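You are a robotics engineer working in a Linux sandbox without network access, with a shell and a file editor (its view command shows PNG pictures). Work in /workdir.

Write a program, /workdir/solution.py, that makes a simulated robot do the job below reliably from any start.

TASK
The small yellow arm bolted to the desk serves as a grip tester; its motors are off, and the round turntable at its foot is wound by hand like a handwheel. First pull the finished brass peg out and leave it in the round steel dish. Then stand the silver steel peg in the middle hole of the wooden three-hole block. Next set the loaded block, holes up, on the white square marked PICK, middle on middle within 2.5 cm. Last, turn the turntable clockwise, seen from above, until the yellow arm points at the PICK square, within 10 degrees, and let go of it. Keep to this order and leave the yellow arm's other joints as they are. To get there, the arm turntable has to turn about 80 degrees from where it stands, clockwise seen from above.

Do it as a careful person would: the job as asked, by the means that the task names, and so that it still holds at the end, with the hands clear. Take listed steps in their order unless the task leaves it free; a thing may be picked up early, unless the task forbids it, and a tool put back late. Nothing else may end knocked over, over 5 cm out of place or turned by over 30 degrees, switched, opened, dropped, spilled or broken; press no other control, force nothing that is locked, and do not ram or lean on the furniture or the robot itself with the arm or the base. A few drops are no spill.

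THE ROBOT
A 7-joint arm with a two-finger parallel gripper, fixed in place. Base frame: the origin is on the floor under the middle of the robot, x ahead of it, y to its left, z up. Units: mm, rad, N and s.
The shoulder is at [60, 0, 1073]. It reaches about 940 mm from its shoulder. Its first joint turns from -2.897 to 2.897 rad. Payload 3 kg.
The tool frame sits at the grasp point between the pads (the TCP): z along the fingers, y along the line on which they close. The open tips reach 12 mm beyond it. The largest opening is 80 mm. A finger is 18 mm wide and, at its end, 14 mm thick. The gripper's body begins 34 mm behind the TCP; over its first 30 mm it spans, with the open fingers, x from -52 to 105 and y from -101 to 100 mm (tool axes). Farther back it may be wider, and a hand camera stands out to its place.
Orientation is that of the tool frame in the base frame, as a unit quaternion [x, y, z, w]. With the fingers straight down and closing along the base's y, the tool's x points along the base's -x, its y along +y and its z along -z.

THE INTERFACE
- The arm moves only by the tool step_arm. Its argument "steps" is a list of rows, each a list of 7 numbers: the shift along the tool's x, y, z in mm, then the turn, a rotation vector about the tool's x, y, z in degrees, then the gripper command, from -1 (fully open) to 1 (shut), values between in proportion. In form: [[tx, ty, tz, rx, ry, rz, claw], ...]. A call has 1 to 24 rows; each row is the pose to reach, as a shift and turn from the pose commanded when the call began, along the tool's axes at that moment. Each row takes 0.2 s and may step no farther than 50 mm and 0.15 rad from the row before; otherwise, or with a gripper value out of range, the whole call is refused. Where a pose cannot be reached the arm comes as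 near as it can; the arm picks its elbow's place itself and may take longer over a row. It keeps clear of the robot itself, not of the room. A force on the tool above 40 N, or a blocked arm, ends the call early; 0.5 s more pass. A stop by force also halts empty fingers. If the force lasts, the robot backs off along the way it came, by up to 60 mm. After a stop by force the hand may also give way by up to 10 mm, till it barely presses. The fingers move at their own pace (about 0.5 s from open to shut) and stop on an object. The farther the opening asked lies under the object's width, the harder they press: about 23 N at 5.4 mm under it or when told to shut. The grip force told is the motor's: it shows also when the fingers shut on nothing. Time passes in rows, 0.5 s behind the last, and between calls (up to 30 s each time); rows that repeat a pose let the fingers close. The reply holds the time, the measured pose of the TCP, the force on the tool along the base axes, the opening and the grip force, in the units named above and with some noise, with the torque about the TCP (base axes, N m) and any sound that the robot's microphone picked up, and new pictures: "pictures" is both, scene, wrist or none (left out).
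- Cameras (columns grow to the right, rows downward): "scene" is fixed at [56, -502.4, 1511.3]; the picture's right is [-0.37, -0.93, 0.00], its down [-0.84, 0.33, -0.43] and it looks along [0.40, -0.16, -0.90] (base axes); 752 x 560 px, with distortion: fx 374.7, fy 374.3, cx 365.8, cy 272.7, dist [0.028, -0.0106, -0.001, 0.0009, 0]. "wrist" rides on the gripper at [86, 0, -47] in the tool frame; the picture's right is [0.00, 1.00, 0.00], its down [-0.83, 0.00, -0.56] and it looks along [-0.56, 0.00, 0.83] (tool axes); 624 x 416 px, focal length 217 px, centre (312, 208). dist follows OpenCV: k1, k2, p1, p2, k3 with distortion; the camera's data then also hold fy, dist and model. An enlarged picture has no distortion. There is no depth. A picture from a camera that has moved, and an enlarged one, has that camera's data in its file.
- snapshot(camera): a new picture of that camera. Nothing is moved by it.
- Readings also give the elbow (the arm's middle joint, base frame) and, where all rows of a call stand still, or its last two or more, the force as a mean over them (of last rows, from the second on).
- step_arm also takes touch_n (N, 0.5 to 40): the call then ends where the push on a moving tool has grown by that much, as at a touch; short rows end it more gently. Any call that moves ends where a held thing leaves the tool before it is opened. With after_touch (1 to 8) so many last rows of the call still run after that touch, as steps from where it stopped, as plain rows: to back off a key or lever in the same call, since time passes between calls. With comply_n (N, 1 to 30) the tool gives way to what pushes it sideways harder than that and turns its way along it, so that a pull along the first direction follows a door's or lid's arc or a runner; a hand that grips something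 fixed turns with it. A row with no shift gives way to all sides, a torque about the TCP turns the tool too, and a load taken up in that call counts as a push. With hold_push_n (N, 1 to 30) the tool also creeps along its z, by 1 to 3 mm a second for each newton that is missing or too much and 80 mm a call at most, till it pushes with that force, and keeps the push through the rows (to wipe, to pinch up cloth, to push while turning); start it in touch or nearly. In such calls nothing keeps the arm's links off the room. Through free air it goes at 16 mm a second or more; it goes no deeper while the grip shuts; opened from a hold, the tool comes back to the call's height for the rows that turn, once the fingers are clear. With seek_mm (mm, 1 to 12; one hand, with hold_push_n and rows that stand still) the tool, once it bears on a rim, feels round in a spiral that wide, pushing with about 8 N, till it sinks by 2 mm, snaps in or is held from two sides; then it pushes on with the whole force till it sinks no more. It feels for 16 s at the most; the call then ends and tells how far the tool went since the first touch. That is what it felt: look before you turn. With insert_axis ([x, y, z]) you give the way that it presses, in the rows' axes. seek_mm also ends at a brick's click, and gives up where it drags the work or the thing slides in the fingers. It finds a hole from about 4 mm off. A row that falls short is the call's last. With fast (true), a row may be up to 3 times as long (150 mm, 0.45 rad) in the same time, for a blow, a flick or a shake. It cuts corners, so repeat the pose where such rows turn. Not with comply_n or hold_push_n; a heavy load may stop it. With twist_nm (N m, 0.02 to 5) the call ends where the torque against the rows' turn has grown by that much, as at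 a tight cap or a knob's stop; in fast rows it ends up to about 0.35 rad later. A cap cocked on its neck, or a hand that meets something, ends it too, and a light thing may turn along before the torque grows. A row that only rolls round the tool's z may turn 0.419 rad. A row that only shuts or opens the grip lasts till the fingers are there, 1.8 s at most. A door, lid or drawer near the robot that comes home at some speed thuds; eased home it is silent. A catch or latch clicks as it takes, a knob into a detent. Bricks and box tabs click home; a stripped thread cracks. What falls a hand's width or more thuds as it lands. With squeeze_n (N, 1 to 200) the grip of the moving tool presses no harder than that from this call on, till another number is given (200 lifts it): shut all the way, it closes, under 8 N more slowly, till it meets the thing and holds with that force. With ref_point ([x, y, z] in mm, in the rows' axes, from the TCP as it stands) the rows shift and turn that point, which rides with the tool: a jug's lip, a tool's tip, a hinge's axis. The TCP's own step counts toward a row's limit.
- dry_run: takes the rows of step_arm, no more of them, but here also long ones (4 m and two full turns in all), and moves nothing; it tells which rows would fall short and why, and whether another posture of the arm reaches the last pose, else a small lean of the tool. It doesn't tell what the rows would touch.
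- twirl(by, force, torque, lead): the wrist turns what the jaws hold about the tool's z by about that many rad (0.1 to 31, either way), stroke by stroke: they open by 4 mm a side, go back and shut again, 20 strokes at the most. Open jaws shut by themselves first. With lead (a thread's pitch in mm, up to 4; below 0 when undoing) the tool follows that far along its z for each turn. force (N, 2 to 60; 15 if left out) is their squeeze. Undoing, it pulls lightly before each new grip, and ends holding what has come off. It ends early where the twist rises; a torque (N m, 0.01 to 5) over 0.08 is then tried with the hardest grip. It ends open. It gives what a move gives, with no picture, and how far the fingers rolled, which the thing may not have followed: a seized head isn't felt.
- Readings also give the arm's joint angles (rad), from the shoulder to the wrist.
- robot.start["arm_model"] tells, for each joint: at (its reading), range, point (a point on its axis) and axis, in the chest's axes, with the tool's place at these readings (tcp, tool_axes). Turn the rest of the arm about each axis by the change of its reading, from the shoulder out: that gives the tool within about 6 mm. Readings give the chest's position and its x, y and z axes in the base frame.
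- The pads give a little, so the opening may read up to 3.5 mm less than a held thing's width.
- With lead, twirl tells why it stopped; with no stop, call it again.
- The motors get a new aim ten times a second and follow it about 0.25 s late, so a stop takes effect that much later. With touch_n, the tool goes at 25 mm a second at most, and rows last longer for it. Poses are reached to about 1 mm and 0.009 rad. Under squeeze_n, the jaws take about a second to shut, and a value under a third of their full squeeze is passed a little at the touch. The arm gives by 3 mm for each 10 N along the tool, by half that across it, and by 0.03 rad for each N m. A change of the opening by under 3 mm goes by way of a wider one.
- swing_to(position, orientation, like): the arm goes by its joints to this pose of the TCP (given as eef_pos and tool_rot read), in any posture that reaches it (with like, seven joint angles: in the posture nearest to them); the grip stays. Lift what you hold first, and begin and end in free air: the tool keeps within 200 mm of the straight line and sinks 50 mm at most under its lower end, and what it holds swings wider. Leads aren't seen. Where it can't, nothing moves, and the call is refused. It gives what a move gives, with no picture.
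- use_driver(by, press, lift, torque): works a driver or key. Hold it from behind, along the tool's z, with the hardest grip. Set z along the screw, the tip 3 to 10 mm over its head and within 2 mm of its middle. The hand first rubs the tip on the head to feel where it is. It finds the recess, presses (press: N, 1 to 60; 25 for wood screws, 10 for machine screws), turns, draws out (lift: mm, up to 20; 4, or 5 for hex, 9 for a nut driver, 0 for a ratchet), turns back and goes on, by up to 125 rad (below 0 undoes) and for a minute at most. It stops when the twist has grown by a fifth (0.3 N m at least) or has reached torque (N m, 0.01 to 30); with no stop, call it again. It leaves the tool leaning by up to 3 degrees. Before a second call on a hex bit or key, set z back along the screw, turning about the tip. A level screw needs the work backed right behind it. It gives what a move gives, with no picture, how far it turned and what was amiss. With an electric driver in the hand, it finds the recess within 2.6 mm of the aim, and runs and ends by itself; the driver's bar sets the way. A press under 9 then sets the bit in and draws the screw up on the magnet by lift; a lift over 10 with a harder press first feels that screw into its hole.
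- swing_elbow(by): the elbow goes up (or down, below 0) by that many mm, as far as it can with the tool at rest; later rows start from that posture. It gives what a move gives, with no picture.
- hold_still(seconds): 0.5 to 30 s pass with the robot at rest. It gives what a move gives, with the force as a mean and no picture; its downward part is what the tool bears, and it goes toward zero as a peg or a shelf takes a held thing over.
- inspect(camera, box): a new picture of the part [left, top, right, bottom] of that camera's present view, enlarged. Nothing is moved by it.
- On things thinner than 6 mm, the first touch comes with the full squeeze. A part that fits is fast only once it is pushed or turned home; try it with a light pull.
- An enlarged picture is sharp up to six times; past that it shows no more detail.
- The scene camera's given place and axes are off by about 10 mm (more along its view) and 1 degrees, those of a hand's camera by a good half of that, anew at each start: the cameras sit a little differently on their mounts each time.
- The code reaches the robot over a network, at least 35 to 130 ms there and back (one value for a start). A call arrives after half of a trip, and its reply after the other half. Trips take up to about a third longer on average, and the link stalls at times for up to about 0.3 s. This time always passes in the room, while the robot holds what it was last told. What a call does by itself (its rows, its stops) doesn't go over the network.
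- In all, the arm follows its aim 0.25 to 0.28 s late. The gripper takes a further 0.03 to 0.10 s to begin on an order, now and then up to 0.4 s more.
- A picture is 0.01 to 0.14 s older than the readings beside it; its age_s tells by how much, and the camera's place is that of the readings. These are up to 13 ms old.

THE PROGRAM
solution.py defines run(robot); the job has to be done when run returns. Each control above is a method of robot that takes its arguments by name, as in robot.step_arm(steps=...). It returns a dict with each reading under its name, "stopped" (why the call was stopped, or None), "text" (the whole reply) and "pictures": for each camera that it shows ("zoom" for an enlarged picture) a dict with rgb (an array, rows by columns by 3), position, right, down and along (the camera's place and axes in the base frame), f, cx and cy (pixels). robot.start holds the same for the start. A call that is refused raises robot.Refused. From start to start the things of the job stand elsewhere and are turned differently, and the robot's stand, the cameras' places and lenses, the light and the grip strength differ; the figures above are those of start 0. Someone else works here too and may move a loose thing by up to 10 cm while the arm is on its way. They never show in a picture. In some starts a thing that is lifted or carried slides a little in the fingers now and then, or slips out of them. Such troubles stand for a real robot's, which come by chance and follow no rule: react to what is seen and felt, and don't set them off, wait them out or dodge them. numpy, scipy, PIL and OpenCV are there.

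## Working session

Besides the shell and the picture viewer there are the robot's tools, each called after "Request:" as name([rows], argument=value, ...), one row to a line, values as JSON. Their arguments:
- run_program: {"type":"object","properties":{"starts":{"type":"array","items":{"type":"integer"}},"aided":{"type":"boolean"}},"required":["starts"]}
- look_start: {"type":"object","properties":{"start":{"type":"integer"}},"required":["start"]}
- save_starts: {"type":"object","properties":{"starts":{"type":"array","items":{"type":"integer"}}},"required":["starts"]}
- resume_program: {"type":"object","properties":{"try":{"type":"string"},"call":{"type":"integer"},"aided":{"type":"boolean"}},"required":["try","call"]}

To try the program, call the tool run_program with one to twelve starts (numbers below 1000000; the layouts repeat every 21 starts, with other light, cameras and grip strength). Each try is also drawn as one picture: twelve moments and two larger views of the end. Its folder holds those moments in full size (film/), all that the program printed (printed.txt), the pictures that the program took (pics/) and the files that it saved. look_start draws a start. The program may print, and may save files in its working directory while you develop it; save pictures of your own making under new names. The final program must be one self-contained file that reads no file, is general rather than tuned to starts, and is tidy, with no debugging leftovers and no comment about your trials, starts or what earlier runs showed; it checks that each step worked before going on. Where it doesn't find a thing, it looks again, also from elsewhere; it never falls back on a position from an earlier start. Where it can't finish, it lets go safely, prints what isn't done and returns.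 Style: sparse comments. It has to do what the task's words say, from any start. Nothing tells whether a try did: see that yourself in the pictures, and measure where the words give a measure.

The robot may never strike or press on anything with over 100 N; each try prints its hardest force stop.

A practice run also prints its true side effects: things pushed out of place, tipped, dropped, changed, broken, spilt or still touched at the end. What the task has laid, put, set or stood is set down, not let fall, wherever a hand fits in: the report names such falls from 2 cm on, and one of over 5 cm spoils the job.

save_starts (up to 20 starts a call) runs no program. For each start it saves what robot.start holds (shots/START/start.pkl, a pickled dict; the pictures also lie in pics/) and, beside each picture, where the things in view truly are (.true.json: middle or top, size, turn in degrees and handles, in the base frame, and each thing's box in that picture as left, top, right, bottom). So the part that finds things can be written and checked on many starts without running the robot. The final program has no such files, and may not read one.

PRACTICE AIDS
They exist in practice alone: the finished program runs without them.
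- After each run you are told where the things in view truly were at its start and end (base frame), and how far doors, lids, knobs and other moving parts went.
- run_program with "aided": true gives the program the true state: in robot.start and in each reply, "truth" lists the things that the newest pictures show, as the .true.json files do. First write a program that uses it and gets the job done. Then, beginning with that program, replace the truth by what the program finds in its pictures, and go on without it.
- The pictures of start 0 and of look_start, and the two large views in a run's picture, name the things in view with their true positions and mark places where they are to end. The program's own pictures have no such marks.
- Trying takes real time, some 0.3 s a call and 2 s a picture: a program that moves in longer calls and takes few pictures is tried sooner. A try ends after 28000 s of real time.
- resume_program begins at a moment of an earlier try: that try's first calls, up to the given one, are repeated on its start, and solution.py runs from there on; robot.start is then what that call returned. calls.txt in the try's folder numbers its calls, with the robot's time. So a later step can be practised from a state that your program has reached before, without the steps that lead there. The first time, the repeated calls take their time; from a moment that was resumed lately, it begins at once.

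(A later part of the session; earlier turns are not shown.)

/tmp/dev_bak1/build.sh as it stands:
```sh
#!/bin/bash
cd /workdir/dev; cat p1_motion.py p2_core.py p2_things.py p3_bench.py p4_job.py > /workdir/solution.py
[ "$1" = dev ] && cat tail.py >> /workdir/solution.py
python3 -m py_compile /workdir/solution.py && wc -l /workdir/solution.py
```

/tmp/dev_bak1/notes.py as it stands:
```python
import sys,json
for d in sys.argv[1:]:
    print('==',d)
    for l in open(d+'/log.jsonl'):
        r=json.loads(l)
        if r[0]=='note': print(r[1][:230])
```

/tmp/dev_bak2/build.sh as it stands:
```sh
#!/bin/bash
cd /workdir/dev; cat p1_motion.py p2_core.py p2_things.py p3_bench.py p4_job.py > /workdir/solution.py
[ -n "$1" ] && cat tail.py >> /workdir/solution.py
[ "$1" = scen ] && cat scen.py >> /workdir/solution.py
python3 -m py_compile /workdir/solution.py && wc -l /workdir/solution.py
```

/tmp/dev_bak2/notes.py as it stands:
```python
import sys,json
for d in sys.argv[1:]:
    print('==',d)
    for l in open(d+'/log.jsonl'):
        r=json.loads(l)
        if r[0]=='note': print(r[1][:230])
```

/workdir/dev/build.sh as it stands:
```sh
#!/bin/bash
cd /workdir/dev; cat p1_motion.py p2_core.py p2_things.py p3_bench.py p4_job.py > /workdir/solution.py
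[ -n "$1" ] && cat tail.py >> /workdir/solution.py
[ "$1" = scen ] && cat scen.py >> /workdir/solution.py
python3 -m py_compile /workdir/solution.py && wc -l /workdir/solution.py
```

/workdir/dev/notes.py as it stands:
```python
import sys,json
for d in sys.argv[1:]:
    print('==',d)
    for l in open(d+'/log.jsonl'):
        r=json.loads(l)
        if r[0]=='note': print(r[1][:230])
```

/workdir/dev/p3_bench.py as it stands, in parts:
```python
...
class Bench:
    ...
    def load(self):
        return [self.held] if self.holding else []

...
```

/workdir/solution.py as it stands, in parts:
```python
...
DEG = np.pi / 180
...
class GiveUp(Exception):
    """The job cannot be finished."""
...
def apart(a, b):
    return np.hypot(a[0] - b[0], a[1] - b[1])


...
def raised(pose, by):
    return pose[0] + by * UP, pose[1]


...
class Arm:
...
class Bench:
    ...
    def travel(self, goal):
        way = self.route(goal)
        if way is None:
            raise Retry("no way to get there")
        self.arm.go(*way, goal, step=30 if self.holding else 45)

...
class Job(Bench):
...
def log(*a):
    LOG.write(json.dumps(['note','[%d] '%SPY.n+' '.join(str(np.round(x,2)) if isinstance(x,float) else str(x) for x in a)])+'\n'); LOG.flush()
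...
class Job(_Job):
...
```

Request:
run_program(starts=[52,53,54,55,56,57,58,59,60,61,62], aided=true)

```text
start 52: the program ran to its end; ended at 206 s after 171 calls; force stops 0; side effects: none; picture: runs/018_start52/film.png
truly, at the start (base frame, mm): brass peg middle [475.0, 383.0, 796.0], turned -90.0 degrees; steel parts dish middle [758.0, 325.0, 777.0], turned -90.0 degrees; steel peg middle [540.0, 310.0, 790.0], turned -90.0 degrees; peg hole b top [475.0, 333.0, 766.0], turned -90.0 degrees; peg block middle [475.0, 333.0, 773.0], turned -90.0 degrees; pick sticker top [670.0, 80.0, 760.0], turned -90.0 degrees; arm turntable middle [900.0, 80.0, 852.0], turned to 80.0 degrees (shut 0.0, open 90.0); test cube middle [555.0, -20.0, 772.0], turned -99.0 degrees; test cube middle [563.0, -92.0, 772.0], turned -85.0 degrees; test cube middle [555.0, -164.0, 772.0], turned -71.0 degrees; test cube middle [563.0, -236.0, 772.0], turned -57.0 degrees; emergency stop knob middle [640.0, 330.0, 836.0], slid to 0.0 (shut 0.0, open 7.0); left gripper jaw middle [836.0, -128.0, 924.0], slid to 0.0 (shut 0.0, open 21.0); forearm link middle [872.0, -79.0, 998.0], turned to 55.0 degrees (shut 0.0, open 120.0); upper arm link middle [891.0, 30.0, 948.0], turned to 35.0 degrees (shut 0.0, open 85.0); arm wrist link middle [862.0, -133.0, 963.0], turned to 90.0 degrees (shut 0.0, open 90.0)
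truly, at the end (base frame, mm): brass peg middle [749.0, 331.0, 778.0], turned 133.0 degrees; steel parts dish middle [758.0, 325.0, 777.0], turned -90.0 degrees; steel peg middle [670.0, 80.0, 796.0], turned -91.0 degrees; peg hole b top [670.0, 80.0, 766.0], turned -90.0 degrees; peg block middle [670.0, 80.0, 773.0], turned -90.0 degrees; pick sticker top [670.0, 80.0, 760.0], turned -90.0 degrees; arm turntable middle [900.0, 80.0, 852.0], turned to 1.7 degrees (shut 0.0, open 90.0); forearm link middle [738.0, 75.0, 997.0], turned to 55.3 degrees (shut 0.0, open 120.0); arm wrist link middle [684.0, 73.0, 962.0], turned to 90.0 degrees (shut 0.0, open 90.0); right gripper jaw middle [685.0, 47.0, 922.0], slid to 0.0 (shut 0.0, open 21.0); upper arm link middle [849.0, 78.0, 948.0], turned to 35.2 degrees (shut 0.0, open 85.0); left gripper jaw middle [684.0, 100.0, 922.0], slid to 0.0 (shut 0.0, open 21.0); test cube middle [563.0, -92.0, 772.0], turned -85.0 degrees; test cube middle [555.0, -20.0, 772.0], turned -99.0 degrees; test cube middle [555.0, -164.0, 772.0], turned -71.0 degrees; test cube middle [563.0, -236.0, 772.0], turned -57.0 degrees
truly, parts that move: arm turntable turns from 0 (shut) to 90 (open) degrees: 80 at the start, 1.7 to 80 on the way, 1.7 at the end; emergency stop knob slides from 0 (shut) to 7 (open) mm: 0 at the start, 0 to 0 on the way, 0 at the end; left gripper jaw slides from 0 (shut) to 21 (open) mm: 0 at the start, 0 to 0 on the way, 0 at the end; forearm link turns from 0 (shut) to 120 (open) degrees: 55 at the start, 55 to 55.3 on the way, 55.3 at the end; upper arm link turns from 0 (shut) to 85 (open) degrees: 35 at the start, 35 to 35.2 on the way, 35.2 at the end; arm wrist link turns from 0 (shut) to 90 (open) degrees: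 90 at the start, 90 to 90 on the way, 90 at the end; bench scale tare button slides from 0 (shut) to 2 (open) mm: -0 at the start, -0 to -0 on the way, -0 at the end; right gripper jaw slides from 0 (shut) to 21 (open) mm: 0 at the start, 0 to 0 on the way, 0 at the end
Done.

start 53: the program ran to its end; ended at 262 s after 189 calls; force stops 0; side effects: none; picture: runs/018_start53/film.png
truly, at the start (base frame, mm): brass peg middle [498.0, 71.0, 796.0], turned -90.0 degrees; steel parts dish middle [746.0, 248.0, 777.0], turned -29.0 degrees; steel peg middle [540.0, 310.0, 790.0], turned -90.0 degrees; peg hole b top [498.0, 21.0, 766.0], turned -90.0 degrees; peg block middle [498.0, 21.0, 773.0], turned -90.0 degrees; pick sticker top [670.0, 80.0, 760.0], turned -90.0 degrees; arm turntable middle [900.0, 80.0, 852.0], turned to 80.0 degrees (shut 0.0, open 90.0); test cube middle [563.0, -92.0, 772.0], turned -85.0 degrees; test cube middle [555.0, -20.0, 772.0], turned -99.0 degrees; test cube middle [555.0, -164.0, 772.0], turned -71.0 degrees; test cube middle [563.0, -236.0, 772.0], turned -57.0 degrees; left gripper jaw middle [836.0, -128.0, 924.0], slid to 0.0 (shut 0.0, open 21.0); forearm link middle [872.0, -79.0, 998.0], turned to 55.0 degrees (shut 0.0, open 120.0); arm wrist link middle [862.0, -133.0, 963.0], turned to 90.0 degrees (shut 0.0, open 90.0); right gripper jaw middle [889.0, -138.0, 924.0], slid to 0.0 (shut 0.0, open 21.0); upper arm link middle [891.0, 30.0, 948.0], turned to 35.0 degrees (shut 0.0, open 85.0)
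truly, at the end (base frame, mm): brass peg middle [755.0, 247.0, 778.0], turned -90.0 degrees; steel parts dish middle [746.0, 248.0, 777.0], turned -29.0 degrees; steel peg middle [669.0, 81.0, 796.0], turned -90.0 degrees; peg hole b top [670.0, 81.0, 766.0], turned -90.0 degrees; peg block middle [670.0, 81.0, 773.0], turned -90.0 degrees; pick sticker top [670.0, 80.0, 760.0], turned -90.0 degrees; arm turntable middle [900.0, 80.0, 852.0], turned to 2.6 degrees (shut 0.0, open 90.0); forearm link middle [738.0, 72.0, 997.0], turned to 55.3 degrees (shut 0.0, open 120.0); arm wrist link middle [684.0, 70.0, 962.0], turned to 90.0 degrees (shut 0.0, open 90.0); right gripper jaw middle [686.0, 43.0, 922.0], slid to 0.0 (shut 0.0, open 21.0); upper arm link middle [849.0, 77.0, 948.0], turned to 35.2 degrees (shut 0.0, open 85.0); left gripper jaw middle [683.0, 97.0, 922.0], slid to 0.0 (shut 0.0, open 21.0); test cube middle [563.0, -92.0, 772.0], turned -85.0 degrees; test cube middle [555.0, -20.0, 772.0], turned -99.0 degrees; test cube middle [555.0, -164.0, 772.0], turned -71.0 degrees; test cube middle [563.0, -236.0, 772.0], turned -57.0 degrees
truly, parts that move: arm turntable turns from 0 (shut) to 90 (open) degrees: 80 at the start, 2.6 to 80 on the way, 2.6 at the end; left gripper jaw slides from 0 (shut) to 21 (open) mm: 0 at the start, 0 to 0 on the way, 0 at the end; forearm link turns from 0 (shut) to 120 (open) degrees: 55 at the start, 55 to 55.3 on the way, 55.3 at the end; arm wrist link turns from 0 (shut) to 90 (open) degrees: 90 at the start, 90 to 90 on the way, 90 at the end; right gripper jaw slides from 0 (shut) to 21 (open) mm: 0 at the start, 0 to 0 on the way, 0 at the end; upper arm link turns from 0 (shut) to 85 (open) degrees: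 35 at the start, 35 to 35.2 on the way, 35.2 at the end; emergency stop knob slides from 0 (shut) to 7 (open) mm: 0 at the start, 0 to 0 on the way, 0 at the end; bench scale tare button slides from 0 (shut) to 2 (open) mm: -0 at the start, -0 to -0 on the way, -0 at the end
Done.

start 54: the program ran to its end; ended at 227 s after 170 calls; force stops 0; side effects: none; picture: runs/018_start54/film.png
truly, at the start (base frame, mm): brass peg middle [601.0, 309.0, 796.0], turned -90.0 degrees; steel parts dish middle [791.0, 374.0, 777.0], turned 163.0 degrees; steel peg middle [590.0, 360.0, 790.0], turned -90.0 degrees; peg hole b top [601.0, 259.0, 766.0], turned -90.0 degrees; peg block middle [601.0, 259.0, 773.0], turned -90.0 degrees; pick sticker top [720.0, 130.0, 760.0], turned -90.0 degrees; arm turntable middle [950.0, 130.0, 852.0], turned to 80.0 degrees (shut 0.0, open 90.0); test cube middle [605.0, 30.0, 772.0], turned -99.0 degrees; test cube middle [613.0, -42.0, 772.0], turned -85.0 degrees; test cube middle [605.0, -114.0, 772.0], turned -71.0 degrees; test cube middle [613.0, -186.0, 772.0], turned -57.0 degrees
truly, at the end (base frame, mm): brass peg middle [800.0, 370.0, 778.0], turned 9.0 degrees; steel parts dish middle [791.0, 374.0, 777.0], turned 163.0 degrees; steel peg middle [718.0, 133.0, 796.0], turned -90.0 degrees; peg hole b top [719.0, 133.0, 766.0], turned -90.0 degrees; peg block middle [719.0, 133.0, 773.0], turned -90.0 degrees; pick sticker top [720.0, 130.0, 760.0], turned -90.0 degrees; arm turntable middle [950.0, 130.0, 852.0], turned to 1.6 degrees (shut 0.0, open 90.0); forearm link middle [788.0, 126.0, 997.0], turned to 55.3 degrees (shut 0.0, open 120.0); arm wrist link middle [734.0, 124.0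, 962.0], turned to 90.0 degrees (shut 0.0, open 90.0); right gripper jaw middle [735.0, 97.0, 922.0], slid to 0.0 (shut 0.0, open 21.0); upper arm link middle [899.0, 128.0, 948.0], turned to 35.2 degrees (shut 0.0, open 85.0); left gripper jaw middle [734.0, 151.0, 922.0], slid to 0.0 (shut 0.0, open 21.0); test cube middle [605.0, 30.0, 772.0], turned -99.0 degrees; test cube middle [613.0, -42.0, 772.0], turned -85.0 degrees; test cube middle [605.0, -114.0, 772.0], turned -71.0 degrees; test cube middle [613.0, -186.0, 772.0], turned -57.0 degrees
truly, parts that move: arm turntable turns from 0 (shut) to 90 (open) degrees: 80 at the start, 1.6 to 80 on the way, 1.6 at the end; forearm link turns from 0 (shut) to 120 (open) degrees: 55 at the start, 55 to 55.3 on the way, 55.3 at the end; left gripper jaw slides from 0 (shut) to 21 (open) mm: 0 at the start, 0 to 0 on the way, 0 at the end; arm wrist link turns from 0 (shut) to 90 (open) degrees: 90 at the start, 90 to 90 on the way, 90 at the end; upper arm link turns from 0 (shut) to 85 (open) degrees: 35 at the start, 35 to 35.2 on the way, 35.2 at the end; emergency stop knob slides from 0 (shut) to 7 (open) mm: 0 at the start, 0 to 0 on the way, 0 at the end; right gripper jaw slides from 0 (shut) to 21 (open) mm: 0 at the start, 0 to 0 on the way, 0 at the end; bench scale tare button slides from 0 (shut) to 2 (open) mm: -0 at the start, -0 to -0 on the way, -0 at the end
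Done.

start 55: the program ran to its end; ended at 223 s after 173 calls; force stops 0; side effects: none; picture: runs/018_start55/film.png
truly, at the start (base frame, mm): brass peg middle [85.0, -408.0, 796.0], turned -180.0 degrees; steel parts dish middle [333.0, -745.0, 777.0], turned -70.0 degrees; steel peg middle [310.0, -540.0, 790.0], turned -180.0 degrees; peg hole b top [35.0, -408.0, 766.0], turned -180.0 degrees; peg block middle [35.0, -408.0, 773.0], turned -180.0 degrees; pick sticker top [80.0, -670.0, 760.0], turned -180.0 degrees; arm turntable middle [80.0, -900.0, 852.0], turned to 80.0 degrees (shut 0.0, open 90.0); emergency stop knob middle [330.0, -640.0, 836.0], slid to 0.0 (shut 0.0, open 7.0); test cube middle [-20.0, -555.0, 772.0], turned 171.0 degrees
truly, at the end (base frame, mm): brass peg middle [328.0, -753.0, 778.0], turned 150.0 degrees; steel parts dish middle [333.0, -745.0, 777.0], turned -70.0 degrees; steel peg middle [79.0, -671.0, 796.0], turned -180.0 degrees; peg hole b top [79.0, -671.0, 766.0], turned -180.0 degrees; peg block middle [79.0, -671.0, 773.0], turned -180.0 degrees; pick sticker top [80.0, -670.0, 760.0], turned -180.0 degrees; arm turntable middle [80.0, -900.0, 852.0], turned to 2.5 degrees (shut 0.0, open 90.0); forearm link middle [73.0, -738.0, 997.0], turned to 55.3 degrees (shut 0.0, open 120.0); arm wrist link middle [71.0, -684.0, 962.0], turned to 90.0 degrees (shut 0.0, open 90.0); right gripper jaw middle [44.0, -686.0, 922.0], slid to 0.0 (shut 0.0, open 21.0); upper arm link middle [78.0, -849.0, 948.0], turned to 35.2 degrees (shut 0.0, open 85.0); left gripper jaw middle [97.0, -683.0, 922.0], slid to 0.0 (shut 0.0, open 21.0); test cube middle [-92.0, -563.0, 772.0], turned -175.0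 degrees; test cube middle [-20.0, -555.0, 772.0], turned 171.0 degrees; test cube middle [-164.0, -555.0, 772.0], turned -161.0 degrees; test cube middle [-236.0, -563.0, 772.0], turned -147.0 degrees
truly, parts that move: arm turntable turns from 0 (shut) to 90 (open) degrees: 80 at the start, 2.5 to 80 on the way, 2.5 at the end; emergency stop knob slides from 0 (shut) to 7 (open) mm: 0 at the start, 0 to 0 on the way, 0 at the end; forearm link turns from 0 (shut) to 120 (open) degrees: 55 at the start, 55 to 55.3 on the way, 55.3 at the end; upper arm link turns from 0 (shut) to 85 (open) degrees: 35 at the start, 35 to 35.2 on the way, 35.2 at the end; left gripper jaw slides from 0 (shut) to 21 (open) mm: 0 at the start, 0 to 0 on the way, 0 at the end; arm wrist link turns from 0 (shut) to 90 (open) degrees: 90 at the start, 90 to 90 on the way, 90 at the end; bench scale tare button slides from 0 (shut) to 2 (open) mm: -0 at the start, -0 to -0 on the way, -0 at the end; right gripper jaw slides from 0 (shut) to 21 (open) mm: 0 at the start, 0 to 0 on the way, 0 at the end
Done.

start 56: the program ran to its end; ended at 208 s after 168 calls; force stops 0; side effects: none; picture: runs/018_start56/film.png
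truly, at the start (base frame, mm): brass peg middle [621.0, 192.0, 796.0], turned -90.0 degrees; steel parts dish middle [809.0, 274.0, 777.0], turned 177.0 degrees; steel peg middle [590.0, 310.0, 790.0], turned -90.0 degrees; peg hole b top [621.0, 142.0, 766.0], turned -90.0 degrees; peg block middle [621.0, 142.0, 773.0], turned -90.0 degrees; pick sticker top [720.0, 80.0, 760.0], turned -90.0 degrees; arm turntable middle [950.0, 80.0, 852.0], turned to 80.0 degrees (shut 0.0, open 90.0); test cube middle [605.0, -164.0, 772.0], turned -71.0 degrees; test cube middle [613.0, -236.0, 772.0], turned -57.0 degrees; test cube middle [613.0, -92.0, 772.0], turned -85.0 degrees; test cube middle [605.0, -20.0, 772.0], turned -99.0 degrees; cross screwdriver middle [625.0, -380.0, 775.0], turned -86.0 degrees
truly, at the end (base frame, mm): brass peg middle [813.0, 274.0, 778.0], turned -74.0 degrees; steel parts dish middle [809.0, 274.0, 777.0], turned 177.0 degrees; steel peg middle [720.0, 81.0, 796.0], turned -89.0 degrees; peg hole b top [719.0, 81.0, 766.0], turned -89.0 degrees; peg block middle [719.0, 81.0, 773.0], turned -89.0 degrees; pick sticker top [720.0, 80.0, 760.0], turned -90.0 degrees; arm turntable middle [950.0, 80.0, 852.0], turned to 1.7 degrees (shut 0.0, open 90.0); forearm link middle [788.0, 75.0, 997.0], turned to 55.3 degrees (shut 0.0, open 120.0); arm wrist link middle [734.0, 73.0, 962.0], turned to 90.0 degrees (shut 0.0, open 90.0); right gripper jaw middle [735.0, 47.0, 922.0], slid to 0.0 (shut 0.0, open 21.0); upper arm link middle [899.0, 78.0, 948.0], turned to 35.2 degrees (shut 0.0, open 85.0); left gripper jaw middle [733.0, 100.0, 922.0], slid to 0.0 (shut 0.0, open 21.0); test cube middle [613.0, -92.0, 772.0], turned -85.0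 degrees; test cube middle [605.0, -20.0, 772.0], turned -99.0 degrees; test cube middle [605.0, -164.0, 772.0], turned -71.0 degrees; test cube middle [613.0, -236.0, 772.0], turned -57.0 degrees
truly, parts that move: arm turntable turns from 0 (shut) to 90 (open) degrees: 80 at the start, 1.7 to 80 on the way, 1.7 at the end; forearm link turns from 0 (shut) to 120 (open) degrees: 55 at the start, 55 to 55.3 on the way, 55.3 at the end; upper arm link turns from 0 (shut) to 85 (open) degrees: 35 at the start, 35 to 35.2 on the way, 35.2 at the end; emergency stop knob slides from 0 (shut) to 7 (open) mm: 0 at the start, 0 to 0 on the way, 0 at the end; left gripper jaw slides from 0 (shut) to 21 (open) mm: 0 at the start, 0 to 0 on the way, 0 at the end; arm wrist link turns from 0 (shut) to 90 (open) degrees: 90 at the start, 90 to 90 on the way, 90 at the end; right gripper jaw slides from 0 (shut) to 21 (open) mm: 0 at the start, 0 to 0 on the way, 0 at the end; bench scale tare button slides from 0 (shut) to 2 (open) mm: -0 at the start, -0 to -0 on the way, -0 at the end
Done.

start 57: the program ran to its end; ended at 230 s after 180 calls; force stops 0; side effects: none; picture: runs/018_start57/film.png
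truly, at the start (base frame, mm): brass peg middle [401.0, 247.0, 796.0], turned -90.0 degrees; steel parts dish middle [808.0, 325.0, 777.0], turned -90.0 degrees; steel peg middle [590.0, 310.0, 790.0], turned -90.0 degrees; peg hole b top [401.0, 197.0, 766.0], turned -90.0 degrees; peg block middle [401.0, 197.0, 773.0], turned -90.0 degrees; pick sticker top [720.0, 80.0, 760.0], turned -90.0 degrees; arm turntable middle [950.0, 80.0, 852.0], turned to 80.0 degrees (shut 0.0, open 90.0); emergency stop knob middle [690.0, 330.0, 836.0], slid to 0.0 (shut 0.0, open 7.0)
truly, at the end (base frame, mm): brass peg middle [813.0, 324.0, 778.0], turned -90.0 degrees; steel parts dish middle [808.0, 325.0, 777.0], turned -90.0 degrees; steel peg middle [720.0, 82.0, 796.0], turned -90.0 degrees; peg hole b top [720.0, 81.0, 766.0], turned -90.0 degrees; peg block middle [720.0, 81.0, 773.0], turned -90.0 degrees; pick sticker top [720.0, 80.0, 760.0], turned -90.0 degrees; arm turntable middle [950.0, 80.0, 852.0], turned to 2.1 degrees (shut 0.0, open 90.0); forearm link middle [788.0, 74.0, 997.0], turned to 55.3 degrees (shut 0.0, open 120.0); arm wrist link middle [734.0, 72.0, 962.0], turned to 90.0 degrees (shut 0.0, open 90.0); right gripper jaw middle [735.0, 45.0, 922.0], slid to 0.0 (shut 0.0, open 21.0); upper arm link middle [899.0, 78.0, 948.0], turned to 35.2 degrees (shut 0.0, open 85.0); left gripper jaw middle [733.0, 99.0, 922.0], slid to 0.0 (shut 0.0, open 21.0); test cube middle [605.0, -20.0, 772.0], turned -99.0 degrees; test cube middle [613.0, -92.0, 772.0], turned -85.0 degrees; test cube middle [605.0, -164.0, 772.0], turned -71.0 degrees; test cube middle [613.0, -236.0, 772.0], turned -57.0 degrees
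truly, parts that move: arm turntable turns from 0 (shut) to 90 (open) degrees: 80 at the start, 2.1 to 80 on the way, 2.1 at the end; emergency stop knob slides from 0 (shut) to 7 (open) mm: 0 at the start, 0 to 0 on the way, 0 at the end; forearm link turns from 0 (shut) to 120 (open) degrees: 55 at the start, 55 to 55.3 on the way, 55.3 at the end; upper arm link turns from 0 (shut) to 85 (open) degrees: 35 at the start, 35 to 35.2 on the way, 35.2 at the end; left gripper jaw slides from 0 (shut) to 21 (open) mm: 0 at the start, 0 to 0 on the way, 0 at the end; arm wrist link turns from 0 (shut) to 90 (open) degrees: 90 at the start, 90 to 90 on the way, 90 at the end; bench scale tare button slides from 0 (shut) to 2 (open) mm: -0 at the start, -0 to -0 on the way, -0 at the end; right gripper jaw slides from 0 (shut) to 21 (open) mm: 0 at the start, 0 to 0 on the way, 0 at the end
Done.

start 58: the program ran to its end; ended at 230 s after 169 calls; force stops 0; side effects: none; picture: runs/018_start58/film.png
truly, at the start (base frame, mm): brass peg middle [317.0, -380.0, 796.0], turned -135.0 degrees; steel parts dish middle [714.0, -407.0, 777.0], turned -29.0 degrees; steel peg middle [601.0, -233.0, 790.0], turned -135.0 degrees; peg hole b top [282.0, -416.0, 766.0], turned -135.0 degrees; peg block middle [282.0, -416.0, 773.0], turned -135.0 degrees; pick sticker top [530.0, -488.0, 760.0], turned -135.0 degrees; arm turntable middle [693.0, -650.0, 852.0], turned to 80.0 degrees (shut 0.0, open 90.0); emergency stop knob middle [686.0, -290.0, 836.0], slid to 0.0 (shut 0.0, open 7.0)
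truly, at the end (base frame, mm): brass peg middle [718.0, -401.0, 778.0], turned -10.0 degrees; steel parts dish middle [714.0, -407.0, 777.0], turned -29.0 degrees; steel peg middle [530.0, -488.0, 796.0], turned -136.0 degrees; peg hole b top [530.0, -488.0, 766.0], turned -135.0 degrees; peg block middle [530.0, -488.0, 773.0], turned -135.0 degrees; pick sticker top [530.0, -488.0, 760.0], turned -135.0 degrees; arm turntable middle [693.0, -650.0, 852.0], turned to 2.4 degrees (shut 0.0, open 90.0); forearm link middle [574.0, -541.0, 997.0], turned to 55.3 degrees (shut 0.0, open 120.0); arm wrist link middle [534.0, -504.0, 962.0], turned to 90.0 degrees (shut 0.0, open 90.0); right gripper jaw middle [516.0, -524.0, 922.0], slid to 0.0 (shut 0.0, open 21.0); left gripper jaw middle [552.0, -485.0, 922.0], slid to 0.0 (shut 0.0, open 21.0); upper arm link middle [655.0, -616.0, 948.0], turned to 35.2 degrees (shut 0.0, open 85.0); test cube middle [333.0, -534.0, 772.0], turned -130.0 degrees; test cube middle [378.0, -477.0, 772.0], turned -144.0 degrees; test cube middle [277.0, -579.0, 772.0], turned -116.0 degrees; test cube middle [231.0, -636.0, 772.0], turned -102.0 degrees
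truly, parts that move: arm turntable turns from 0 (shut) to 90 (open) degrees: 80 at the start, 2.4 to 80 on the way, 2.4 at the end; emergency stop knob slides from 0 (shut) to 7 (open) mm: 0 at the start, 0 to 0 on the way, 0 at the end; forearm link turns from 0 (shut) to 120 (open) degrees: 55 at the start, 55 to 55.3 on the way, 55.3 at the end; upper arm link turns from 0 (shut) to 85 (open) degrees: 35 at the start, 35 to 35.2 on the way, 35.2 at the end; left gripper jaw slides from 0 (shut) to 21 (open) mm: 0 at the start, 0 to 0 on the way, 0 at the end; arm wrist link turns from 0 (shut) to 90 (open) degrees: 90 at the start, 90 to 90 on the way, 90 at the end; bench scale tare button slides from 0 (shut) to 2 (open) mm: -0 at the start, -0 to -0 on the way, -0 at the end; right gripper jaw slides from 0 (shut) to 21 (open) mm: 0 at the start, 0 to 0 on the way, 0 at the end
Done.

start 59: the program ran to its end; ended at 216 s after 186 calls; force stops 0; side effects: none; picture: runs/018_start59/film.png
truly, at the start (base frame, mm): brass peg middle [404.0, 382.0, 796.0], turned -90.0 degrees; steel parts dish middle [789.0, 309.0, 777.0], turned 135.0 degrees; steel peg middle [590.0, 360.0, 790.0], turned -90.0 degrees; peg hole b top [404.0, 332.0, 766.0], turned -90.0 degrees; peg block middle [404.0, 332.0, 773.0], turned -90.0 degrees; pick sticker top [720.0, 130.0, 760.0], turned -90.0 degrees; arm turntable middle [950.0, 130.0, 852.0], turned to 80.0 degrees (shut 0.0, open 90.0)
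truly, at the end (base frame, mm): brass peg middle [788.0, 316.0, 778.0], turned 180.0 degrees; steel parts dish middle [789.0, 309.0, 777.0], turned 135.0 degrees; steel peg middle [720.0, 131.0, 796.0], turned -91.0 degrees; peg hole b top [720.0, 132.0, 766.0], turned -90.0 degrees; peg block middle [720.0, 132.0, 773.0], turned -90.0 degrees; pick sticker top [720.0, 130.0, 760.0], turned -90.0 degrees; arm turntable middle [950.0, 130.0, 852.0], turned to 2.3 degrees (shut 0.0, open 90.0); forearm link middle [788.0, 123.0, 997.0], turned to 55.3 degrees (shut 0.0, open 120.0); arm wrist link middle [734.0, 121.0, 962.0], turned to 90.0 degrees (shut 0.0, open 90.0); right gripper jaw middle [735.0, 95.0, 922.0], slid to 0.0 (shut 0.0, open 21.0); upper arm link middle [899.0, 128.0, 948.0], turned to 35.2 degrees (shut 0.0, open 85.0); left gripper jaw middle [733.0, 148.0, 922.0], slid to 0.0 (shut 0.0, open 21.0); test cube middle [605.0, 30.0, 772.0], turned -99.0 degrees; test cube middle [613.0, -42.0, 772.0], turned -85.0 degrees; test cube middle [605.0, -114.0, 772.0], turned -71.0 degrees; test cube middle [613.0, -186.0, 772.0], turned -57.0 degrees
truly, parts that move: arm turntable turns from 0 (shut) to 90 (open) degrees: 80 at the start, 2.3 to 80 on the way, 2.3 at the end; emergency stop knob slides from 0 (shut) to 7 (open) mm: 0 at the start, 0 to 0 on the way, 0 at the end; forearm link turns from 0 (shut) to 120 (open) degrees: 55 at the start, 55 to 55.3 on the way, 55.3 at the end; upper arm link turns from 0 (shut) to 85 (open) degrees: 35 at the start, 35 to 35.2 on the way, 35.2 at the end; left gripper jaw slides from 0 (shut) to 21 (open) mm: 0 at the start, 0 to 0 on the way, 0 at the end; arm wrist link turns from 0 (shut) to 90 (open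) degrees: 90 at the start, 90 to 90 on the way, 90 at the end; right gripper jaw slides from 0 (shut) to 21 (open) mm: 0 at the start, 0 to 0 on the way, 0 at the end; bench scale tare button slides from 0 (shut) to 2 (open) mm: -0 at the start, -0 to -0 on the way, -0 at the end
Done.

start 60: the program ran to its end; ended at 212 s after 172 calls; force stops 0; side effects: none; picture: runs/018_start60/film.png
truly, at the start (base frame, mm): brass peg middle [523.0, 176.0, 796.0], turned -90.0 degrees; steel parts dish middle [745.0, 261.0, 777.0], turned 84.0 degrees; steel peg middle [540.0, 310.0, 790.0], turned -90.0 degrees; peg hole b top [523.0, 126.0, 766.0], turned -90.0 degrees; peg block middle [523.0, 126.0, 773.0], turned -90.0 degrees; pick sticker top [670.0, 80.0, 760.0], turned -90.0 degrees; arm turntable middle [900.0, 80.0, 852.0], turned to 80.0 degrees (shut 0.0, open 90.0); test cube middle [555.0, -20.0, 772.0], turned -99.0 degrees; test cube middle [563.0, -92.0, 772.0], turned -85.0 degrees; emergency stop knob middle [640.0, 330.0, 836.0], slid to 0.0 (shut 0.0, open 7.0); test cube middle [555.0, -164.0, 772.0], turned -71.0 degrees
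truly, at the end (base frame, mm): brass peg middle [749.0, 260.0, 778.0], turned -90.0 degrees; steel parts dish middle [745.0, 261.0, 777.0], turned 84.0 degrees; steel peg middle [670.0, 80.0, 796.0], turned -89.0 degrees; peg hole b top [671.0, 80.0, 766.0], turned -90.0 degrees; peg block middle [671.0, 80.0, 773.0], turned -90.0 degrees; pick sticker top [670.0, 80.0, 760.0], turned -90.0 degrees; arm turntable middle [900.0, 80.0, 852.0], turned to 1.8 degrees (shut 0.0, open 90.0); forearm link middle [738.0, 75.0, 997.0], turned to 55.3 degrees (shut 0.0, open 120.0); arm wrist link middle [684.0, 73.0, 962.0], turned to 90.0 degrees (shut 0.0, open 90.0); right gripper jaw middle [685.0, 46.0, 922.0], slid to 0.0 (shut 0.0, open 21.0); upper arm link middle [849.0, 78.0, 948.0], turned to 35.2 degrees (shut 0.0, open 85.0); left gripper jaw middle [683.0, 100.0, 922.0], slid to 0.0 (shut 0.0, open 21.0); test cube middle [563.0, -92.0, 772.0], turned -85.0 degrees; test cube middle [555.0, -20.0, 772.0], turned -99.0 degrees; test cube middle [555.0, -164.0, 772.0], turned -71.0 degrees; test cube middle [563.0, -236.0, 772.0], turned -57.0 degrees
truly, parts that move: arm turntable turns from 0 (shut) to 90 (open) degrees: 80 at the start, 1.8 to 80 on the way, 1.8 at the end; emergency stop knob slides from 0 (shut) to 7 (open) mm: 0 at the start, 0 to 0 on the way, 0 at the end; upper arm link turns from 0 (shut) to 85 (open) degrees: 35 at the start, 35 to 35.2 on the way, 35.2 at the end; forearm link turns from 0 (shut) to 120 (open) degrees: 55 at the start, 55 to 55.3 on the way, 55.3 at the end; left gripper jaw slides from 0 (shut) to 21 (open) mm: 0 at the start, 0 to 0 on the way, 0 at the end; arm wrist link turns from 0 (shut) to 90 (open) degrees: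 90 at the start, 90 to 90 on the way, 90 at the end; bench scale tare button slides from 0 (shut) to 2 (open) mm: -0 at the start, -0 to -0 on the way, -0 at the end; right gripper jaw slides from 0 (shut) to 21 (open) mm: 0 at the start, 0 to 0 on the way, 0 at the end
Done.

start 61: the program ran to its end; ended at 225 s after 175 calls; force stops 0; side effects: none; picture: runs/018_start61/film.png
truly, at the start (base frame, mm): brass peg middle [369.0, 73.0, 796.0], turned -90.0 degrees; steel parts dish middle [745.0, 227.0, 777.0], turned 70.0 degrees; steel peg middle [540.0, 260.0, 790.0], turned -90.0 degrees; peg hole b top [369.0, 23.0, 766.0], turned -90.0 degrees; peg block middle [369.0, 23.0, 773.0], turned -90.0 degrees; pick sticker top [670.0, 30.0, 760.0], turned -90.0 degrees; arm turntable middle [900.0, 30.0, 852.0], turned to 80.0 degrees (shut 0.0, open 90.0); test cube middle [555.0, -70.0, 772.0], turned -99.0 degrees; test cube middle [563.0, -142.0, 772.0], turned -85.0 degrees; test cube middle [555.0, -214.0, 772.0], turned -71.0 degrees; emergency stop knob middle [640.0, 280.0, 836.0], slid to 0.0 (shut 0.0, open 7.0); test cube middle [563.0, -286.0, 772.0], turned -57.0 degrees
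truly, at the end (base frame, mm): brass peg middle [750.0, 220.0, 778.0], turned -150.0 degrees; steel parts dish middle [745.0, 227.0, 777.0], turned 70.0 degrees; steel peg middle [670.0, 28.0, 796.0], turned -89.0 degrees; peg hole b top [670.0, 29.0, 766.0], turned -89.0 degrees; peg block middle [670.0, 29.0, 773.0], turned -89.0 degrees; pick sticker top [670.0, 30.0, 760.0], turned -90.0 degrees; arm turntable middle [900.0, 30.0, 852.0], turned to 2.2 degrees (shut 0.0, open 90.0); forearm link middle [738.0, 24.0, 997.0], turned to 55.3 degrees (shut 0.0, open 120.0); arm wrist link middle [684.0, 22.0, 962.0], turned to 90.0 degrees (shut 0.0, open 90.0); right gripper jaw middle [685.0, -5.0, 922.0], slid to 0.0 (shut 0.0, open 21.0); upper arm link middle [849.0, 28.0, 948.0], turned to 35.2 degrees (shut 0.0, open 85.0); left gripper jaw middle [683.0, 48.0, 922.0], slid to 0.0 (shut 0.0, open 21.0); test cube middle [563.0, -142.0, 772.0], turned -85.0 degrees; test cube middle [555.0, -70.0, 772.0], turned -99.0 degrees; test cube middle [555.0, -214.0, 772.0], turned -71.0 degrees; test cube middle [563.0, -286.0, 772.0], turned -57.0 degrees
truly, parts that move: arm turntable turns from 0 (shut) to 90 (open) degrees: 80 at the start, 2.2 to 80 on the way, 2.2 at the end; emergency stop knob slides from 0 (shut) to 7 (open) mm: 0 at the start, 0 to 0 on the way, 0 at the end; forearm link turns from 0 (shut) to 120 (open) degrees: 55 at the start, 55 to 55.3 on the way, 55.3 at the end; upper arm link turns from 0 (shut) to 85 (open) degrees: 35 at the start, 35 to 35.2 on the way, 35.2 at the end; left gripper jaw slides from 0 (shut) to 21 (open) mm: 0 at the start, 0 to 0 on the way, 0 at the end; arm wrist link turns from 0 (shut) to 90 (open) degrees: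 90 at the start, 90 to 90 on the way, 90 at the end; bench scale tare button slides from 0 (shut) to 2 (open) mm: -0 at the start, -0 to -0 on the way, -0 at the end; right gripper jaw slides from 0 (shut) to 21 (open) mm: 0 at the start, 0 to 0 on the way, 0 at the end
Done.

start 62: the program ran to its end; ended at 223 s after 170 calls; force stops 0; side effects: none; picture: runs/018_start62/film.png
truly, at the start (base frame, mm): brass peg middle [606.0, 305.0, 796.0], turned -90.0 degrees; steel parts dish middle [812.0, 318.0, 777.0], turned 89.0 degrees; steel peg middle [590.0, 360.0, 790.0], turned -90.0 degrees; peg hole b top [606.0, 255.0, 766.0], turned -90.0 degrees; peg block middle [606.0, 255.0, 773.0], turned -90.0 degrees; pick sticker top [720.0, 130.0, 760.0], turned -90.0 degrees; arm turntable middle [950.0, 130.0, 852.0], turned to 80.0 degrees (shut 0.0, open 90.0); test cube middle [613.0, -186.0, 772.0], turned -57.0 degrees; test cube middle [605.0, -114.0, 772.0], turned -71.0 degrees; test cube middle [613.0, -42.0, 772.0], turned -85.0 degrees; cross screwdriver middle [625.0, -330.0, 775.0], turned -86.0 degrees; test cube middle [605.0, 30.0, 772.0], turned -99.0 degrees
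truly, at the end (base frame, mm): brass peg middle [816.0, 313.0, 778.0], turned -58.0 degrees; steel parts dish middle [812.0, 318.0, 777.0], turned 90.0 degrees; steel peg middle [721.0, 130.0, 796.0], turned -89.0 degrees; peg hole b top [721.0, 130.0, 766.0], turned -89.0 degrees; peg block middle [721.0, 130.0, 773.0], turned -89.0 degrees; pick sticker top [720.0, 130.0, 760.0], turned -90.0 degrees; arm turntable middle [950.0, 130.0, 852.0], turned to 1.3 degrees (shut 0.0, open 90.0); forearm link middle [788.0, 126.0, 997.0], turned to 55.3 degrees (shut 0.0, open 120.0); arm wrist link middle [734.0, 125.0, 962.0], turned to 90.0 degrees (shut 0.0, open 90.0); right gripper jaw middle [735.0, 98.0, 922.0], slid to 0.0 (shut 0.0, open 21.0); upper arm link middle [899.0, 129.0, 948.0], turned to 35.2 degrees (shut 0.0, open 85.0); left gripper jaw middle [734.0, 152.0, 922.0], slid to 0.0 (shut 0.0, open 21.0); test cube middle [605.0, 30.0, 772.0], turned -99.0 degrees; test cube middle [613.0, -42.0, 772.0], turned -85.0 degrees; test cube middle [605.0, -114.0, 772.0], turned -71.0 degrees; test cube middle [613.0, -186.0, 772.0], turned -57.0 degrees
truly, parts that move: arm turntable turns from 0 (shut) to 90 (open) degrees: 80 at the start, 1.3 to 80 on the way, 1.3 at the end; forearm link turns from 0 (shut) to 120 (open) degrees: 55 at the start, 55 to 55.3 on the way, 55.3 at the end; upper arm link turns from 0 (shut) to 85 (open) degrees: 35 at the start, 35 to 35.2 on the way, 35.2 at the end; left gripper jaw slides from 0 (shut) to 21 (open) mm: 0 at the start, 0 to 0 on the way, 0 at the end; arm wrist link turns from 0 (shut) to 90 (open) degrees: 90 at the start, 90 to 90 on the way, 90 at the end; emergency stop knob slides from 0 (shut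) to 7 (open) mm: 0 at the start, 0 to 0 on the way, 0 at the end; right gripper jaw slides from 0 (shut) to 21 (open) mm: 0 at the start, 0 to 0 on the way, 0 at the end; bench scale tare button slides from 0 (shut) to 2 (open) mm: -0 at the start, -0 to -0 on the way, -0 at the end
Done.
```

```bash
cd /workdir; for d in runs/018_start*; do echo == $d; python3 dev/notes.py $d | grep -E "!!|STOPPED|MOVED|GLANCE|set_down|drag|look_about|free_hand|unwind" | cut -c1-170; done; python3 - <<'EOF'
import json,glob
for f in glob.glob('shots/0/pics/*.true.json')+glob.glob('start0/pics/*.true.json'):
    for t in json.load(open(f)) if isinstance(json.load(open(f)),list) else json.load(open(f)).get('things',[]):
        if 'turntable' in t['name']: print(f,t)
EOF
```

```text
== runs/018_start52
[35]   GLANCE moved dish [757.9 323.7 777. ] -> [751.9 325.7 777. ]  err [-6.1  0.7] yaw 0.0 sc 0.57
== runs/018_start53
[150] >> unwind
== runs/018_start54
== runs/018_start55
[102] >> unwind
== runs/018_start56
== runs/018_start57
[106] >> unwind
== runs/018_start58
== runs/018_start59
== runs/018_start60
[102] >> unwind
== runs/018_start61
[64] >> unwind
== runs/018_start62
shots/0/pics/000_wrist.true.json {'name': 'arm turntable', 'centre': [30.0, -900.0, 852.0], 'moves': 'turns', 'axis': [0.0, 0.0, 1.0], 'pivot': [30.0, -900.0, 820.0], 'now': 80.0, 'shut_open': [0.0, 90.0]}
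shots/0/pics/000_scene.true.json {'name': 'arm turntable', 'centre': [30.0, -900.0, 852.0], 'moves': 'turns', 'axis': [0.0, 0.0, 1.0], 'pivot': [30.0, -900.0, 820.0], 'now': 80.0, 'shut_open': [0.0, 90.0], 'box': [555, 354, 627, 408]}
```

View /workdir/runs/018_start53/film.png

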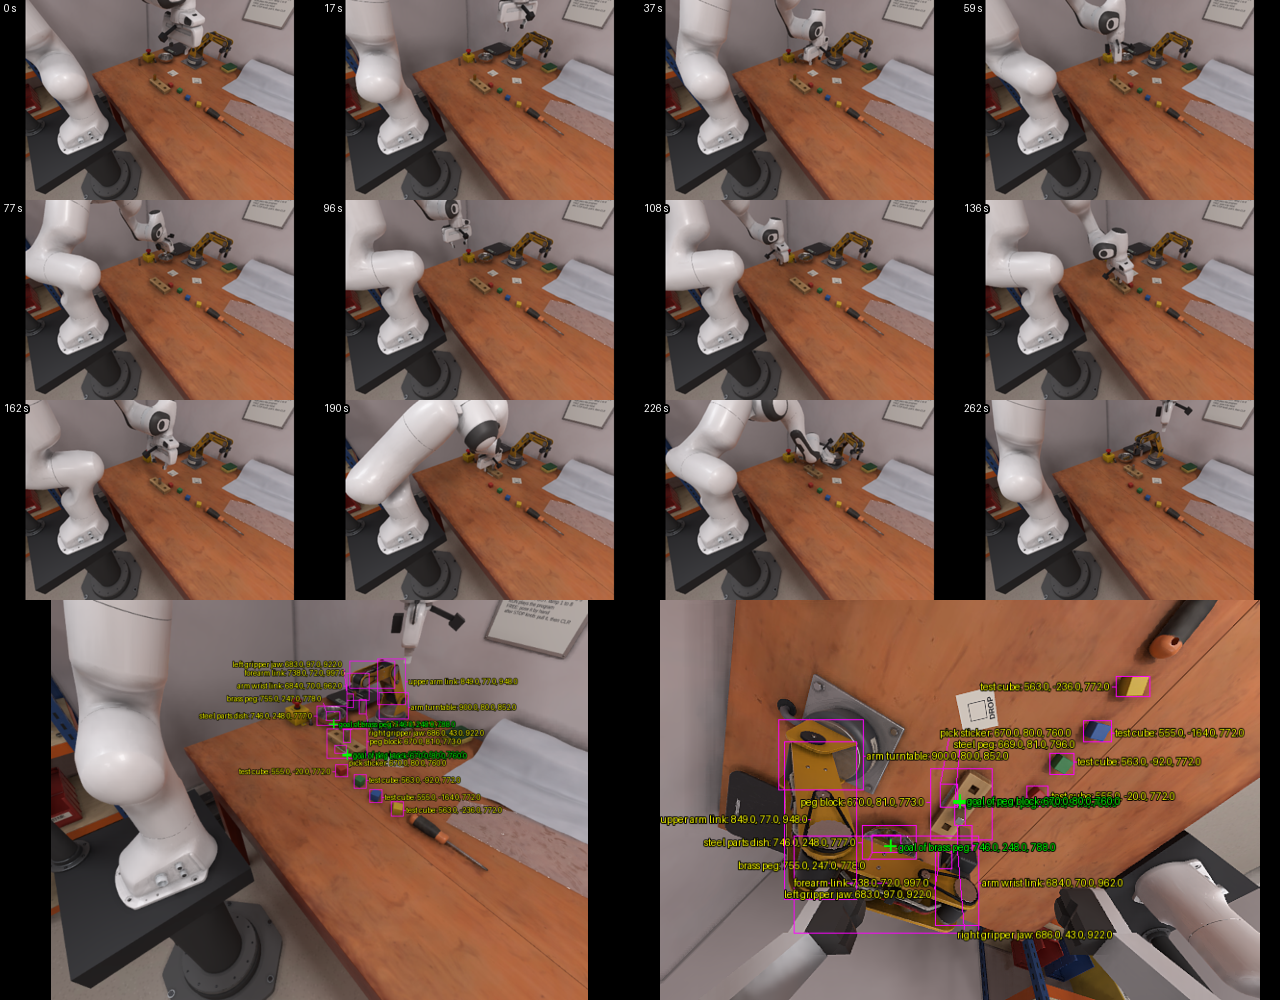

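```bash
cd /workdir; cat > dev/scen2.py <<'EOF'

# ======== scenarios
EEF={0:(338,-348),1:(306,377),2:(489,-181),3:(352,-166),4:(347,340),5:(502,221),6:(398,62),7:(403,389),8:(414,253),9:(436,302),10:(367,358),11:(330,452),12:(438,18),13:(84,-387),14:(428,-39),15:(436,-186),16:(341,-345),17:(380,-40),18:(363,322),19:(387,136),20:(262,372)}
def LAY(): return min(EEF,key=lambda k:apart(EEF[k],SPY.start['eef_pos']))
BRK={0:[60,30],1:[45,14],2:[70,20],3:[52,10],4:[38]}
_stroke=Job.stroke; LASTA=[9]
def stroke(j,angle,lead=0.0,off=0.0):
    LASTA[0]=angle if lead==0 else 9
    return _stroke(j,angle,lead,off)
Job.stroke=stroke
_step=Arm.step
def step(a,poses,**k):
    r=_step(a,poses,**k); b=BRK.get(LAY())
    if b and LASTA[0]<b[0]*DEG and len(poses)>1 and np.linalg.norm(a.force)>5:
        log('SCENARIO break at',LASTA[0]/DEG,a.force); b.pop(0); LASTA[0]=9; return False
    return r
Arm.step=step
_bring=Job.bring
def bring(j,*a):
    if LAY()==5 and j.holding=='steel' and a[0]=='block':
        j.travel(raised(j.arm.aim,60)); raise GiveUp('scenario')
    return _bring(j,*a)
Job.bring=bring
EOF
sed -i 's|^python3 -m py_compile|[ "$1" = scen2 ] \&\& cat scen2.py >> /workdir/solution.py\npython3 -m py_compile|' dev/build.sh; dev/build.sh scen2
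```

```text
1691 /workdir/solution.py
```

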